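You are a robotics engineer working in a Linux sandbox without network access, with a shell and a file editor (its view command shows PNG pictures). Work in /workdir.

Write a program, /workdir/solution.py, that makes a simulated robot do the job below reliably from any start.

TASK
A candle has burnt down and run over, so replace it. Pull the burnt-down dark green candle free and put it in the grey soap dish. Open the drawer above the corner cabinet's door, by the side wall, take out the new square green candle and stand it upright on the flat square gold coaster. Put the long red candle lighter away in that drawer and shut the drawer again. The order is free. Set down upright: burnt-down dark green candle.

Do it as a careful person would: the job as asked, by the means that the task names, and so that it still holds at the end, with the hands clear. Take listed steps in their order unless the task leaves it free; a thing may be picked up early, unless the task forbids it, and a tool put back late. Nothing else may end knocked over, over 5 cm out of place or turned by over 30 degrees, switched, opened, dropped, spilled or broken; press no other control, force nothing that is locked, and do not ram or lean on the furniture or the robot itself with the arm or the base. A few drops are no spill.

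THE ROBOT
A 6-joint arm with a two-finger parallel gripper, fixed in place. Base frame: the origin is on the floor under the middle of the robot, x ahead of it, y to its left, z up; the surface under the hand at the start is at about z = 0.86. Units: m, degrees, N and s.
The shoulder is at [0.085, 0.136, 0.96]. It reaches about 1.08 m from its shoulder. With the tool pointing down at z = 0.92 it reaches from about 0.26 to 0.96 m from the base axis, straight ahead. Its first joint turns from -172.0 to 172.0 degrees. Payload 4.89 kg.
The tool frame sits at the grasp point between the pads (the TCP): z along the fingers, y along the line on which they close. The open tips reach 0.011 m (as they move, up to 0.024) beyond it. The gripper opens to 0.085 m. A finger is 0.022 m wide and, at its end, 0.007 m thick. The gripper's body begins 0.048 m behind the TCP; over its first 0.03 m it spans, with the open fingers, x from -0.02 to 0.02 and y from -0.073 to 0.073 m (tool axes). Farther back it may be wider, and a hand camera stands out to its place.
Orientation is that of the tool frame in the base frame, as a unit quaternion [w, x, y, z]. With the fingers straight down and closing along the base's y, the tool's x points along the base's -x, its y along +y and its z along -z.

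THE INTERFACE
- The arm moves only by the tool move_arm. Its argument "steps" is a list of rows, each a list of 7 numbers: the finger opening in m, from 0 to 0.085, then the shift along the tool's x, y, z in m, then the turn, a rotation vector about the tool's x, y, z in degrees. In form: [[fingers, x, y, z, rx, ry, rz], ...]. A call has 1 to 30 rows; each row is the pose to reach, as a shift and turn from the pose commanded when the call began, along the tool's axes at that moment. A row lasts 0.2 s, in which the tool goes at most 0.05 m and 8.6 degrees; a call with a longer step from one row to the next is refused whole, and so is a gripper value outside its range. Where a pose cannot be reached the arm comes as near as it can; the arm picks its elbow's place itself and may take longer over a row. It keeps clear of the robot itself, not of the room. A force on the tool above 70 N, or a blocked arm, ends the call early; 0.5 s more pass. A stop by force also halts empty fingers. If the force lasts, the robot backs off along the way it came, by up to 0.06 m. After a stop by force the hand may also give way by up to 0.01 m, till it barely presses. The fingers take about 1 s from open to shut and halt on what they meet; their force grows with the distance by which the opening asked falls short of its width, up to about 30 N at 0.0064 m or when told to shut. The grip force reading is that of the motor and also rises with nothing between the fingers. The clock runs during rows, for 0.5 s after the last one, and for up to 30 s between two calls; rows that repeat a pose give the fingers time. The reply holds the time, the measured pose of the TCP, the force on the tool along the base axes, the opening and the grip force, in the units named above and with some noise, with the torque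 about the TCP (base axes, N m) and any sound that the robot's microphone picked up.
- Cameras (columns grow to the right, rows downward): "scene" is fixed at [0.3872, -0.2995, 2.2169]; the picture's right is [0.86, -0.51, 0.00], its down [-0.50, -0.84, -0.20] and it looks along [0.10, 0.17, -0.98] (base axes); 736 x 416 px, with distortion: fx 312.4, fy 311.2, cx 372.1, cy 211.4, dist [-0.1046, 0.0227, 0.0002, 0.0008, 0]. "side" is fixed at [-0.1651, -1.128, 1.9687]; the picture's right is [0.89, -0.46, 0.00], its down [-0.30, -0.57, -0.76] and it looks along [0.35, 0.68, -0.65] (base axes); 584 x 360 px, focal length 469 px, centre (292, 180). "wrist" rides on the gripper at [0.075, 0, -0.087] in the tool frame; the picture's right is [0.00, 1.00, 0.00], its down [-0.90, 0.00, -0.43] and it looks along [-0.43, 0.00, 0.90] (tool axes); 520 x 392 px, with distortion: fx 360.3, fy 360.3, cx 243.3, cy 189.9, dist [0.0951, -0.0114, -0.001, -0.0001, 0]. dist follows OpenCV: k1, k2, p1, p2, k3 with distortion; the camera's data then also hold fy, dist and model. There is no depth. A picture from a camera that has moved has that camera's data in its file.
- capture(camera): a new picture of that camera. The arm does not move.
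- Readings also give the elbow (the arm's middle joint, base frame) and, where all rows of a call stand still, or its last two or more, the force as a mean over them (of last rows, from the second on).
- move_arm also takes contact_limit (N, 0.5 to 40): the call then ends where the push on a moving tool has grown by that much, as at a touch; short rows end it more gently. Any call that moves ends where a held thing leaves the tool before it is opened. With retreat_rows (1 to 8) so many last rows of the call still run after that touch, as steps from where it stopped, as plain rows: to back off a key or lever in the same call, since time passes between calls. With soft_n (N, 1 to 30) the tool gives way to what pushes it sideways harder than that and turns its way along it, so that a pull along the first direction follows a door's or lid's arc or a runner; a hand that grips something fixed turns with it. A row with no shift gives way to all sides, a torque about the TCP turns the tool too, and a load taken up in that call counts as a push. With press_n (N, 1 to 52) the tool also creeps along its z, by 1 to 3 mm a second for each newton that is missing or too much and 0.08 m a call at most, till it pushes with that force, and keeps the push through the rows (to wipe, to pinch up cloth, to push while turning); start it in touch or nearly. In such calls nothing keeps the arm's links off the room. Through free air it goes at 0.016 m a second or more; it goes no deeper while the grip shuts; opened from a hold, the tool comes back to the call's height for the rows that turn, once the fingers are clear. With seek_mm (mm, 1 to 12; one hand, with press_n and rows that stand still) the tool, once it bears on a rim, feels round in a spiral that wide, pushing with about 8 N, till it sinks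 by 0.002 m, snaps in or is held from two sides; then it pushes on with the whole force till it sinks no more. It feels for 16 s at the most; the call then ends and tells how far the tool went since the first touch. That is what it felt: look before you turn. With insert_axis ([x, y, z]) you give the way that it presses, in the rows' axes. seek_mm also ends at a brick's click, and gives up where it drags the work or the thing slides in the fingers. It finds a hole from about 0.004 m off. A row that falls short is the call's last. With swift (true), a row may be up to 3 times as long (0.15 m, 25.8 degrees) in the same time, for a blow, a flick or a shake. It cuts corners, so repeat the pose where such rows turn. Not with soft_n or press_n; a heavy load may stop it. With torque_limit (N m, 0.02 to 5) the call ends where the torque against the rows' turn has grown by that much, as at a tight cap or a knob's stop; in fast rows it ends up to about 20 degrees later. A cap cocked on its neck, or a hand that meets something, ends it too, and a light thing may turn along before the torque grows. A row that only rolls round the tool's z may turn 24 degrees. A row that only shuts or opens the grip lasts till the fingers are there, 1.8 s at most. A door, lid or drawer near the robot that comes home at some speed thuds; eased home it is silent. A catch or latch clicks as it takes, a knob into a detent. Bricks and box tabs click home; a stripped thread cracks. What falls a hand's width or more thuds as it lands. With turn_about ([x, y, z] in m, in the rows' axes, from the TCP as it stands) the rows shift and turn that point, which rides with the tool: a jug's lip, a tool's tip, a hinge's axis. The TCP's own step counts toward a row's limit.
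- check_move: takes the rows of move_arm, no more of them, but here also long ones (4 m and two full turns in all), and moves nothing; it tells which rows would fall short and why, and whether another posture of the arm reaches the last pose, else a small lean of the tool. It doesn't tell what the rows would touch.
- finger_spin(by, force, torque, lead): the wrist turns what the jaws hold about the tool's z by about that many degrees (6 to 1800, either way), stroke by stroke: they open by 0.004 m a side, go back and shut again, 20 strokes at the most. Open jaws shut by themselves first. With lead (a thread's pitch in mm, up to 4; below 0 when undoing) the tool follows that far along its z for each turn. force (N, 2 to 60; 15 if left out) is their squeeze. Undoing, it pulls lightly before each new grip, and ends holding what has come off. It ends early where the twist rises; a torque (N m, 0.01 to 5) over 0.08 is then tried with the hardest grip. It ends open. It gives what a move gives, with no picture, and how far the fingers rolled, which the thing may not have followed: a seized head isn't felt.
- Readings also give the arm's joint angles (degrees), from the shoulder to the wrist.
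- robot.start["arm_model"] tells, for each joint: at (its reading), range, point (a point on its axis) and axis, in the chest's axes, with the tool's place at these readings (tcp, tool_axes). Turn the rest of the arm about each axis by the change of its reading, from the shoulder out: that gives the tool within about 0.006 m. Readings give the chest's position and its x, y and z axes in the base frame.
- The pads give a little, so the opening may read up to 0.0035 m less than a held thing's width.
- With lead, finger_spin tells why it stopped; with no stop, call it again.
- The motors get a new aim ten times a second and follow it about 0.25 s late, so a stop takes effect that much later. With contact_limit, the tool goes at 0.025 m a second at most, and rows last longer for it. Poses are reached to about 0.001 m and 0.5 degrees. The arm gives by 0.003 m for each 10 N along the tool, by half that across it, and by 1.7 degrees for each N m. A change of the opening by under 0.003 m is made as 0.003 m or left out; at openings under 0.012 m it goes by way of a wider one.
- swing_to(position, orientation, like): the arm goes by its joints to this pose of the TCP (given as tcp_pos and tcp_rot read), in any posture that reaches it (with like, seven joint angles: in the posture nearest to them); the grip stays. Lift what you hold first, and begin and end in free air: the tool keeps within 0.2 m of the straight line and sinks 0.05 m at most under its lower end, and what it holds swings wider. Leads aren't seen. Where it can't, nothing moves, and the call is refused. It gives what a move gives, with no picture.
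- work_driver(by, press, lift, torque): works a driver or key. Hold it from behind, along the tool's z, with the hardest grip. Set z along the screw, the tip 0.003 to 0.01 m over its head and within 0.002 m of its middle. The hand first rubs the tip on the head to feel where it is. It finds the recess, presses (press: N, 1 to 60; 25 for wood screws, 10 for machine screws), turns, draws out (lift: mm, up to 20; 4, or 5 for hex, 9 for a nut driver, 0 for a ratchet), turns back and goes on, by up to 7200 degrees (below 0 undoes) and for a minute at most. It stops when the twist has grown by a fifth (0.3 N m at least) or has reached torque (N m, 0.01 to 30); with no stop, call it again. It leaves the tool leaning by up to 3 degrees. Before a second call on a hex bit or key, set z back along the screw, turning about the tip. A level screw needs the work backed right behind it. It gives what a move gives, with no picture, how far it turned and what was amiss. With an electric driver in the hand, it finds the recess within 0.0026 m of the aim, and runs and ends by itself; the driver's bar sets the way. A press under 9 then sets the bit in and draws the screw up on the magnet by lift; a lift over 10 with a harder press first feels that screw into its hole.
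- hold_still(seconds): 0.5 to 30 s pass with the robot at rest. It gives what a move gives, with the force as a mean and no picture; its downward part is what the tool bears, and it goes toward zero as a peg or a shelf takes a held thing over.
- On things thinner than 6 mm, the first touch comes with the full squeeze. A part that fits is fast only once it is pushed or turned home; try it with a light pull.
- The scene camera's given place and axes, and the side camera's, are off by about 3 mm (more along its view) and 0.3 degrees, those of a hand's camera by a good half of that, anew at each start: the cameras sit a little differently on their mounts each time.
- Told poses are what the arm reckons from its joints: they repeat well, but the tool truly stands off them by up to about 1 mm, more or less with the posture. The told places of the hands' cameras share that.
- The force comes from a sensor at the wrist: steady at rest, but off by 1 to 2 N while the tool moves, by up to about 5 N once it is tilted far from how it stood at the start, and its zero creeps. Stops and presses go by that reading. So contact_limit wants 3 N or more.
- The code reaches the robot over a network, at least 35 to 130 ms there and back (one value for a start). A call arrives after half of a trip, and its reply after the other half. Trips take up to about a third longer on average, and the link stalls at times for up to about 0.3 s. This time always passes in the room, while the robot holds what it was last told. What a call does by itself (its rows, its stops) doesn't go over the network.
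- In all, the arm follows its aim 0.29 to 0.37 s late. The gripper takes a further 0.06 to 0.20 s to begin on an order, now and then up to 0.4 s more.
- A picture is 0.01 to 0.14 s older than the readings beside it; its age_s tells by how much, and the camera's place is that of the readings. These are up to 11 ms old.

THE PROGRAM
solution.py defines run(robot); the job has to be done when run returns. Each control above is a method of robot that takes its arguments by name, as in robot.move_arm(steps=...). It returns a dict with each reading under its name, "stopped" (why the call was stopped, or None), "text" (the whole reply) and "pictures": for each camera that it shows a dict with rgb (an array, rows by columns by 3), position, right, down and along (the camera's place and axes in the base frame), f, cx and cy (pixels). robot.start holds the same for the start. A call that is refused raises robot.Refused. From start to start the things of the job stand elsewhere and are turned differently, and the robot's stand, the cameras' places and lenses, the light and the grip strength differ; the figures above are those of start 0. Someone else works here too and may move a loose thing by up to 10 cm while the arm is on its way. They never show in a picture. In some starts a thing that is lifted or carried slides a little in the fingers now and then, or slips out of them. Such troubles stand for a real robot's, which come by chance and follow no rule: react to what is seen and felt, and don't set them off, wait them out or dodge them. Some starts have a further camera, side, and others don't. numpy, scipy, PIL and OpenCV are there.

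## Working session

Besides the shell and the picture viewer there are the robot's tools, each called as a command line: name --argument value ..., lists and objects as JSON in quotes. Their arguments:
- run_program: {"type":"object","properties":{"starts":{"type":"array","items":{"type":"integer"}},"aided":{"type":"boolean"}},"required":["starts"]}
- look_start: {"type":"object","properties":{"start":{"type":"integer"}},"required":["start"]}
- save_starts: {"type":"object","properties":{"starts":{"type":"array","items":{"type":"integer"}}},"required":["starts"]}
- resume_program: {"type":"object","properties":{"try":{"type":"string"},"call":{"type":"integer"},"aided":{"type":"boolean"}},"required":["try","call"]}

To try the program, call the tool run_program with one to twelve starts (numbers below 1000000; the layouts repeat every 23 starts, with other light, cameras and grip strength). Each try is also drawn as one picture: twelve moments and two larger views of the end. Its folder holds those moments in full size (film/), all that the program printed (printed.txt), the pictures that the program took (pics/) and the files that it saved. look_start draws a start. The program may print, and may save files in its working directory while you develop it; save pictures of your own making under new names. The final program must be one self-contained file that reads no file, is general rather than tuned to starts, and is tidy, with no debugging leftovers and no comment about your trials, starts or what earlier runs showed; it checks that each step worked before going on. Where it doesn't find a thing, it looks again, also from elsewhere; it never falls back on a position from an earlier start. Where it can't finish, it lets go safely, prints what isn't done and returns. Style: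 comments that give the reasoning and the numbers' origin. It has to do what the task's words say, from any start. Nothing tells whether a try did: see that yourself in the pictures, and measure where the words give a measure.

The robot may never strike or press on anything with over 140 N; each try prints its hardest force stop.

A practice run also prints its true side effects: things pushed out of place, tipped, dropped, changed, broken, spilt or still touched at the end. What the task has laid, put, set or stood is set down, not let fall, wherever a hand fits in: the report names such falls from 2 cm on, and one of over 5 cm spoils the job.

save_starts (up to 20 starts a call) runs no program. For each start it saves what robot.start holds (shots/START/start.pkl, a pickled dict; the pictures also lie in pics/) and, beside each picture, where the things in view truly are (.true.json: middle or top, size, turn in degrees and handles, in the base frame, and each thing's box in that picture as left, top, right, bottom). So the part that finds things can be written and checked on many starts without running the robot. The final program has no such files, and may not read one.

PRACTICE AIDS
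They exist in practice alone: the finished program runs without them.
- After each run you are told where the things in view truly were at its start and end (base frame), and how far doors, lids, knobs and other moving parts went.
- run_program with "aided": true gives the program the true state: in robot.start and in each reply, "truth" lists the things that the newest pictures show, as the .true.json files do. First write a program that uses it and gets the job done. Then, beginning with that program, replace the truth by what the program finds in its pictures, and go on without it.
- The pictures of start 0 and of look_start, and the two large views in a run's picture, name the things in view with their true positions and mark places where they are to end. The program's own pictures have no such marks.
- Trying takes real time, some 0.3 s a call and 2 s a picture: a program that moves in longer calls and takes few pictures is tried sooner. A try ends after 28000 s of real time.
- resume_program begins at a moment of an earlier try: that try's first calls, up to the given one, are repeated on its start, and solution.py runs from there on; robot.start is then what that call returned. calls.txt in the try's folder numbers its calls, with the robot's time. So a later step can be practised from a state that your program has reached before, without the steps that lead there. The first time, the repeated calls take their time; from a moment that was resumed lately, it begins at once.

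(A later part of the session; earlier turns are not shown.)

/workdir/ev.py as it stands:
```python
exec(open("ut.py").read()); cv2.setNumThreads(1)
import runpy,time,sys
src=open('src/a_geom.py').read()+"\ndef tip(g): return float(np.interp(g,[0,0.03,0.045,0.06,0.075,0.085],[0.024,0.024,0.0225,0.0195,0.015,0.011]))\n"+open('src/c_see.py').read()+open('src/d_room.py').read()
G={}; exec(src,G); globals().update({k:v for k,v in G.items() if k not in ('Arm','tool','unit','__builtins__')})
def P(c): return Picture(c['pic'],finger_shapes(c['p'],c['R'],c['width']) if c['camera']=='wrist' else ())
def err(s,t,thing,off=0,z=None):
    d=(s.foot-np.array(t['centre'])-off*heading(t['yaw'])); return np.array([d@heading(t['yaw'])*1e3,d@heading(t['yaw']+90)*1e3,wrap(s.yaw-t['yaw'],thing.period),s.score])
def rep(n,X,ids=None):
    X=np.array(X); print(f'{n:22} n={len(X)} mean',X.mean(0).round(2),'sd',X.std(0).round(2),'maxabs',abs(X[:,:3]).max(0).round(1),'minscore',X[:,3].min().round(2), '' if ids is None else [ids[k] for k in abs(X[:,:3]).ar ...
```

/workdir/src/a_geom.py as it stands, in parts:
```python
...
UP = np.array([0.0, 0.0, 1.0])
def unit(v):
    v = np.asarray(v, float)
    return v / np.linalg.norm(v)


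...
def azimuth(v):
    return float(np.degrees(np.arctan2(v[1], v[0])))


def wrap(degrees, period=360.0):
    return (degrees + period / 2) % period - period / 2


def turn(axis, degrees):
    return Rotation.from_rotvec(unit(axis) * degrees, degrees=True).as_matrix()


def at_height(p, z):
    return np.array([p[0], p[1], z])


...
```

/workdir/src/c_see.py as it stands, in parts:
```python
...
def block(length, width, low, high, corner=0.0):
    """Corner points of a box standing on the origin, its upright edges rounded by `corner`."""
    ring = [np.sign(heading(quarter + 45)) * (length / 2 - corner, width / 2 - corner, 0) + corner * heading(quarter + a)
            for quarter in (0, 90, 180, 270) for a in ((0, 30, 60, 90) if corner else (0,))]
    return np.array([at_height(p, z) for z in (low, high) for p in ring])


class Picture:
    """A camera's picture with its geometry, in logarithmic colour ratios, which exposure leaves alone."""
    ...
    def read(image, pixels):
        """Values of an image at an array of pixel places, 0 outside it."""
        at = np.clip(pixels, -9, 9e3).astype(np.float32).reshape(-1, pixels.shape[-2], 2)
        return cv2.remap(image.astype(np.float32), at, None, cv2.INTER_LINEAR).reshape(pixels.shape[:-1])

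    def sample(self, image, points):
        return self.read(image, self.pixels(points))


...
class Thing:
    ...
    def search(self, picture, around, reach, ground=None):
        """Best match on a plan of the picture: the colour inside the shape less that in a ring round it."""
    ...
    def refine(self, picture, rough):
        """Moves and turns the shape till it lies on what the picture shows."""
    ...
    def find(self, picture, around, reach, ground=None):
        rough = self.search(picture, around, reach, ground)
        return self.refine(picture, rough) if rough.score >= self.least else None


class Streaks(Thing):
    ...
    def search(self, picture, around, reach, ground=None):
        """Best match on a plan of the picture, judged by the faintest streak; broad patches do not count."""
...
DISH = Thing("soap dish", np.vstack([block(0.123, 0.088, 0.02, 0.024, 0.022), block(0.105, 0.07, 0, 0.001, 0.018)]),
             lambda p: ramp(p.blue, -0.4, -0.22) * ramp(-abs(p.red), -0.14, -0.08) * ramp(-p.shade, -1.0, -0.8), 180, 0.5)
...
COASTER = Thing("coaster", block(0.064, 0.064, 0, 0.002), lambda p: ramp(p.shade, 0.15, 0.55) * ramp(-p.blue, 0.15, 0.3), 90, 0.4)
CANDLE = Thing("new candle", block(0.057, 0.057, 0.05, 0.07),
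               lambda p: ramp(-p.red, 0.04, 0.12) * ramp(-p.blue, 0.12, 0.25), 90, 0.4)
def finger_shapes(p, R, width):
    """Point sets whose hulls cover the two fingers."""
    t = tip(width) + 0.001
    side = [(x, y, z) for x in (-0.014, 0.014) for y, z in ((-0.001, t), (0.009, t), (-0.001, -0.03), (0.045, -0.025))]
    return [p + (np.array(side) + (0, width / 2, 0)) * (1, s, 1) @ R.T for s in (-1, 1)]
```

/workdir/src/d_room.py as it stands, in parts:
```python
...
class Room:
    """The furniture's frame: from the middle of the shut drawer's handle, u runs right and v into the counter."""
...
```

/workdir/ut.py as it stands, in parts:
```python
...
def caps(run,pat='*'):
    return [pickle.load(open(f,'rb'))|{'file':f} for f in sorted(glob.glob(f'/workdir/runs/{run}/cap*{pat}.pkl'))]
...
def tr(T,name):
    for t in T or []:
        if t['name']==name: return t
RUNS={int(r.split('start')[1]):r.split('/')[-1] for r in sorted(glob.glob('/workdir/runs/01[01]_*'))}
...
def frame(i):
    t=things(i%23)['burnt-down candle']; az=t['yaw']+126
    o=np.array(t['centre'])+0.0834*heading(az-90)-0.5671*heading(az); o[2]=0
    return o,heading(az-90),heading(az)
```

```bash
cd /workdir && cat > t12.py <<'E'
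exec(open('ev.py').read())
X=[]
for i,R in sorted(RUNS.items()):
    if i in (20,7,14): continue
    row=[i]
    for tag,k,name,th,dz in (('_new',1,'new square candle',CANDLE,.035),('newheld',0,'new square candle',CANDLE,.035),('newheld',1,'new square candle',CANDLE,.035),('coaster',0,'candle coaster',COASTER,.001)):
        c=caps(R,tag)[k]; t=tr(c['truth'],name); f=np.array(t['centre'])-dz*UP
        s=th.refine(P(c),th.search(P(c),f,0.03)); e=c['R'].T@(s.foot-f)*1e3; row+=[e[0],e[1]]
        if tag=='newheld' and k==1: row+=[(c['R'].T@(s.foot-c['p']))[1]*1e3,s.score]
    c=caps(R,'newheld')[2]; t=tr(c['truth'],'new square candle'); f=np.array(t['centre'])-.035*UP; k=tr(c['truth'],'candle coaster')
    p=Picture(c['pic'],finger_shapes(c['p'],c['R'],c['width'])+[f+block(.061,.061,-0.004,.072)@turn(UP,t['yaw']).T])
    s=COASTER.refine(p,COASTER.search(p,at_height(k['centre'],.86),.1)); row+=[*(c['R'].T@(s.foot-at_height(k['centre'],.86))*1e3)[:2],s.score]
    for kk in (0,-1):
        c=caps(R,'_dish')[kk]; t=tr(c['truth'],'burnt-down candle'); f=np.array(t['centre'])-.032*UP; k=tr(c['truth'],'soap dish'); o,u,v=frame(i)
        p=Picture(c['pic'],finger_shapes(c['p'],c['R'],c['width'])+[f+block(.066,.066,-0.004,.064)@turn(UP,t['yaw']).T])
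        s=DISH.refine(p,DISH.search(p,at_height(k['centre'],.86),.1,Room(azimuth(v),o).on_counter)); row+=[*(c['R'].T@(s.foot-at_height(k['centre'],.86))*1e3)[:2],wrap(s.yaw-k['yaw'],180),s.score]
    X.append(row)
X=np.array(X); np.set_printoptions(precision=1,linewidth=200); print('i new(x,y) held0(x,y) held1(x,y,ymeas,score) coaster(x,y) coasterheld(x,y,s) dish0(x,y,yaw,s) dishlast'); print(X); print(np.corrcoef(X[:,[2,6,7,10,12]].T).round(2).tolist()); print((X[:,12]-X[:,7]).std(),X[:,12].std())
E
python3 t12.py
```

```text
i new(x,y) held0(x,y) held1(x,y,ymeas,score) coaster(x,y) coasterheld(x,y,s) dish0(x,y,yaw,s) dishlast
[[  0.    2.7   0.8   3.9  -3.9   5.4  -5.2  -5.4   0.7  -1.2   1.1  -2.4  -2.7   0.3   5.2   2.3 -10.    0.7  17.4   5.1  24.6   0.3]
 [  1.   -2.5  -0.3  -4.   -4.5  -3.7   5.6   6.2   1.   -1.2   1.2  -2.3   1.5   0.3   0.1   0.8  -1.    0.9  13.2  -4.8 -19.4   0.3]
 [  2.   -3.2  -1.2  -5.4 -10.   -5.   -4.9  -4.2   0.9  -1.3  -0.9  -2.1  -0.4   0.3  -2.4  -3.3   0.6   0.7  21.8  -8.3  23.7   0.3]
 [  3.    3.4   0.6   2.1   0.4   2.9   1.5   1.3   0.9   3.1   3.   23.   15.5   0.2   3.6   2.3  -0.5   1.   37.9 -87.8 -74.8   0.1]
 [  4.    2.   -0.9   1.3  -0.6   1.1  -1.3  -1.4   1.    0.6   0.1   0.9   0.1   0.4   2.7  -0.6   0.2   0.9  26.8 -16.6 -27.8   0.1]
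 [  5.    2.    3.8  -4.1  -1.1  -4.5   1.8   1.8   0.9  -1.8   0.4  -2.9   0.8   0.3  -0.    0.4  -0.7   0.8  23.3   6.1  30.6   0.3]
 [  6.   -2.7   0.9  -3.6  -3.   -4.4   5.6   5.9   1.   -2.6   1.9  31.5  13.8   0.   -1.6   0.9  -0.2   0.9  51.4  85.1  48.5   0.2]
 [  8.    0.9  -0.5   0.5  -0.5   0.3   0.2   0.5   1.   -0.8  -2.4  -1.3  -2.2   0.4  27.8 -22.4 -36.7   0.4  19.8 -44.2 -29.8   0.2]
 [  9.    0.1  -0.7  -4.4  10.6  -4.   -4.3  -4.1   0.9  -2.2   0.4  -3.    1.1   0.3  -1.4  -1.7  -0.    0.9  14.9  -3.9  28.5   0.3]
 [ 10.   -0.3   1.1  -0.8   0.5  -1.1  -0.1   0.4   1.    1.7   0.7   1.4   1.    0.4   0.1   0.5   0.6   0.9  56.5 -14.    0.2   0.1]
 [ 11.   -2.4   1.5   0.1  10.2   2.5   6.2   5.6   0.8  -0.5   5.4  -2.8   6.1   0.3  -0.7   1.5   0.    0.9  20.8  -3.8  23.7   0.3]
 [ 12.    0.4   0.7   0.2   1.2   0.1  -0.8  -0.6   0.9   0.2   0.3  -0.9   0.8   0.4  -0.1   0.1   0.    1.   32.1  84.  -63.    0.2]
 [ 13.    1.8  -0.9   1.1  -1.6   0.5  -0.1   0.1   0.9   0.7   0.3   0.1   0.1   0.4   1.6  -1.3   0.3   0.9  24.9 -10.2  27.4   0.2]
 [ 15.   -3.5  -0.9  -3.8   4.7  -4.1  -7.4  -7.8   0.9  -1.6  -2.6  26.7   6.    0.   -2.9  -2.9  -0.    0.8  34.6  62.9 -17.2   0. ]
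 [ 16.   -1.3   0.6  -1.3   0.6  -1.9   0.5   1.    0.9   0.6  -0.   25.5  -2.6   0.1  12.9   4.3 -29.1   0.4  26.6  61.9  48.8   0. ]
 [ 17.   -4.    2.1  -7.8  -5.3   0.5   4.5   3.5   0.9  -2.    2.1  -2.8  -1.2   0.2  -3.1   1.6  -0.4   0.8   9.5  -2.6 -16.4   0.3]
 [ 18.    0.9  -0.7  -1.6  -4.5  -1.5   2.9   3.3   0.9  -0.    1.4  -0.8   1.4   0.3  -1.6   0.3   0.9   0.9  27.7  -1.5 -44.3   0.3]
 [ 19.   -1.6  -2.4  -3.3  -1.7  -3.6  -2.   -1.5   1.    1.   -1.5   0.3  -0.8   0.3   0.7  -1.5  -0.    0.8  31.3  22.5  13.1   0.2]
 [ 21.   -0.2  -0.4  -4.    6.9   1.9   0.2   0.4   0.8  -0.9  -0.4  -1.3   0.1   0.2  -0.3   0.    0.7   0.9  15.    0.2   1.7   0.4]
 [ 22.    0.9  -0.7  -3.1  -2.6  -1.    0.1  -0.2   0.9  -0.9  -0.7  -1.    0.2   0.2   0.5  -4.    0.1   0.9  30.9  -3.7  -3.8   0.4]]
[[1.0, 0.45, 0.41, 0.52, 0.16], [0.45, 1.0, 0.99, 0.66, 0.31], [0.41, 0.99, 1.0, 0.63, 0.29], [0.52, 0.66, 0.63, 1.0, 0.46], [0.16, 0.31, 0.29, 0.46, 1.0]]
5.094411305106007 4.78507503115646
```

```bash
cd /workdir && cat > t6.py <<'E'
exec(open('ev.py').read())
ims=[]
for i,tag,k,th,name,nm,dz,sh in ((8,'_dish',0,DISH,'soap dish','burnt-down candle',.032,.066),(16,'_dish',0,DISH,'soap dish','burnt-down candle',.032,.066),(15,'_dish',-1,DISH,'soap dish','burnt-down candle',.032,.066),(6,'newheld',2,COASTER,'candle coaster','new square candle',.035,.061),(15,'newheld',2,COASTER,'candle coaster','new square candle',.035,.061)):
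    c=caps(RUNS[i],tag)[k]; t=tr(c['truth'],nm); f=np.array(t['centre'])-dz*UP
    p=Picture(c['pic'],finger_shapes(c['p'],c['R'],c['width'])+[f+block(sh,sh,-0.004,.066)@turn(UP,t['yaw']).T])
    m=np.dstack([th.colour(p)*p.clear*255]*3); m[p.clear<1]=(80,0,0)
    ims.append(np.vstack([c['pic']['rgb'][...,::-1],m]))
cv2.imwrite('v/a.png',cv2.resize(np.hstack(ims).astype(np.uint8),None,fx=.62,fy=.62))
X=[]
for i,R in sorted(RUNS.items()):
    if i in (20,7,14): continue
    c=caps(R,'newheld')[1]; t=tr(c['truth'],'new square candle'); p=P(c)
    y=np.arange(-0.045,0.0451,0.0005); ax=unit(c['R'][:,0]*(1,1,0)); top=np.array(t['centre'])+0.035*UP; top-=c['R'][:,1]*((top-c['p'])@c['R'][:,1])
    pl=top+np.linspace(0.012,0.022,6)[:,None,None]*ax+y[None,:,None]*c['R'][:,1]
    g=p.sample(CANDLE.colour(p),pl).mean(0); g=g/np.median(g[60:120]); yy=(np.minimum(g,1)@y)/np.minimum(g,1).sum()
    c=caps(R,'coaster')[0]; k=tr(c['truth'],'candle coaster'); s=COASTER.find(P(c),at_height(k['centre'],.86),.03)
    X.append([i,yy*1e3,np.minimum(g,1).sum()*.5,(c['R'].T@(s.foot-at_height(k['centre'],.86)))[1]*1e3])
X=np.array(X); print(X.round(1).T); print(X[:,3].std(),(X[:,3]-X[:,1]).std())
E
python3 t6.py
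```

```text
[[ 0.   1.   2.   3.   4.   5.   6.   8.   9.  10.  11.  12.  13.  15.  16.  17.  18.  19.  21.  22. ]
 [ 0.5  0.1 -0.9  0.9 -1.4  2.8  0.9  0.  -1.7  0.5  2.3  0.4 -0.8 -0.7  1.2  2.1 -0.1 -1.6 -1.5  0.1]
 [54.  53.9 55.2 56.  57.  53.5 55.  55.3 52.5 56.1 51.8 55.  55.  55.  55.6 54.5 55.7 56.3 55.4 56.1]
 [ 1.1  1.2 -0.9  3.   0.1  0.4  1.9 -2.4  0.4  0.7  5.4  0.3  0.3 -2.6 -0.   2.1  1.4 -1.5 -0.4 -0.7]]
1.7756377416002185 1.4649286171491482
```

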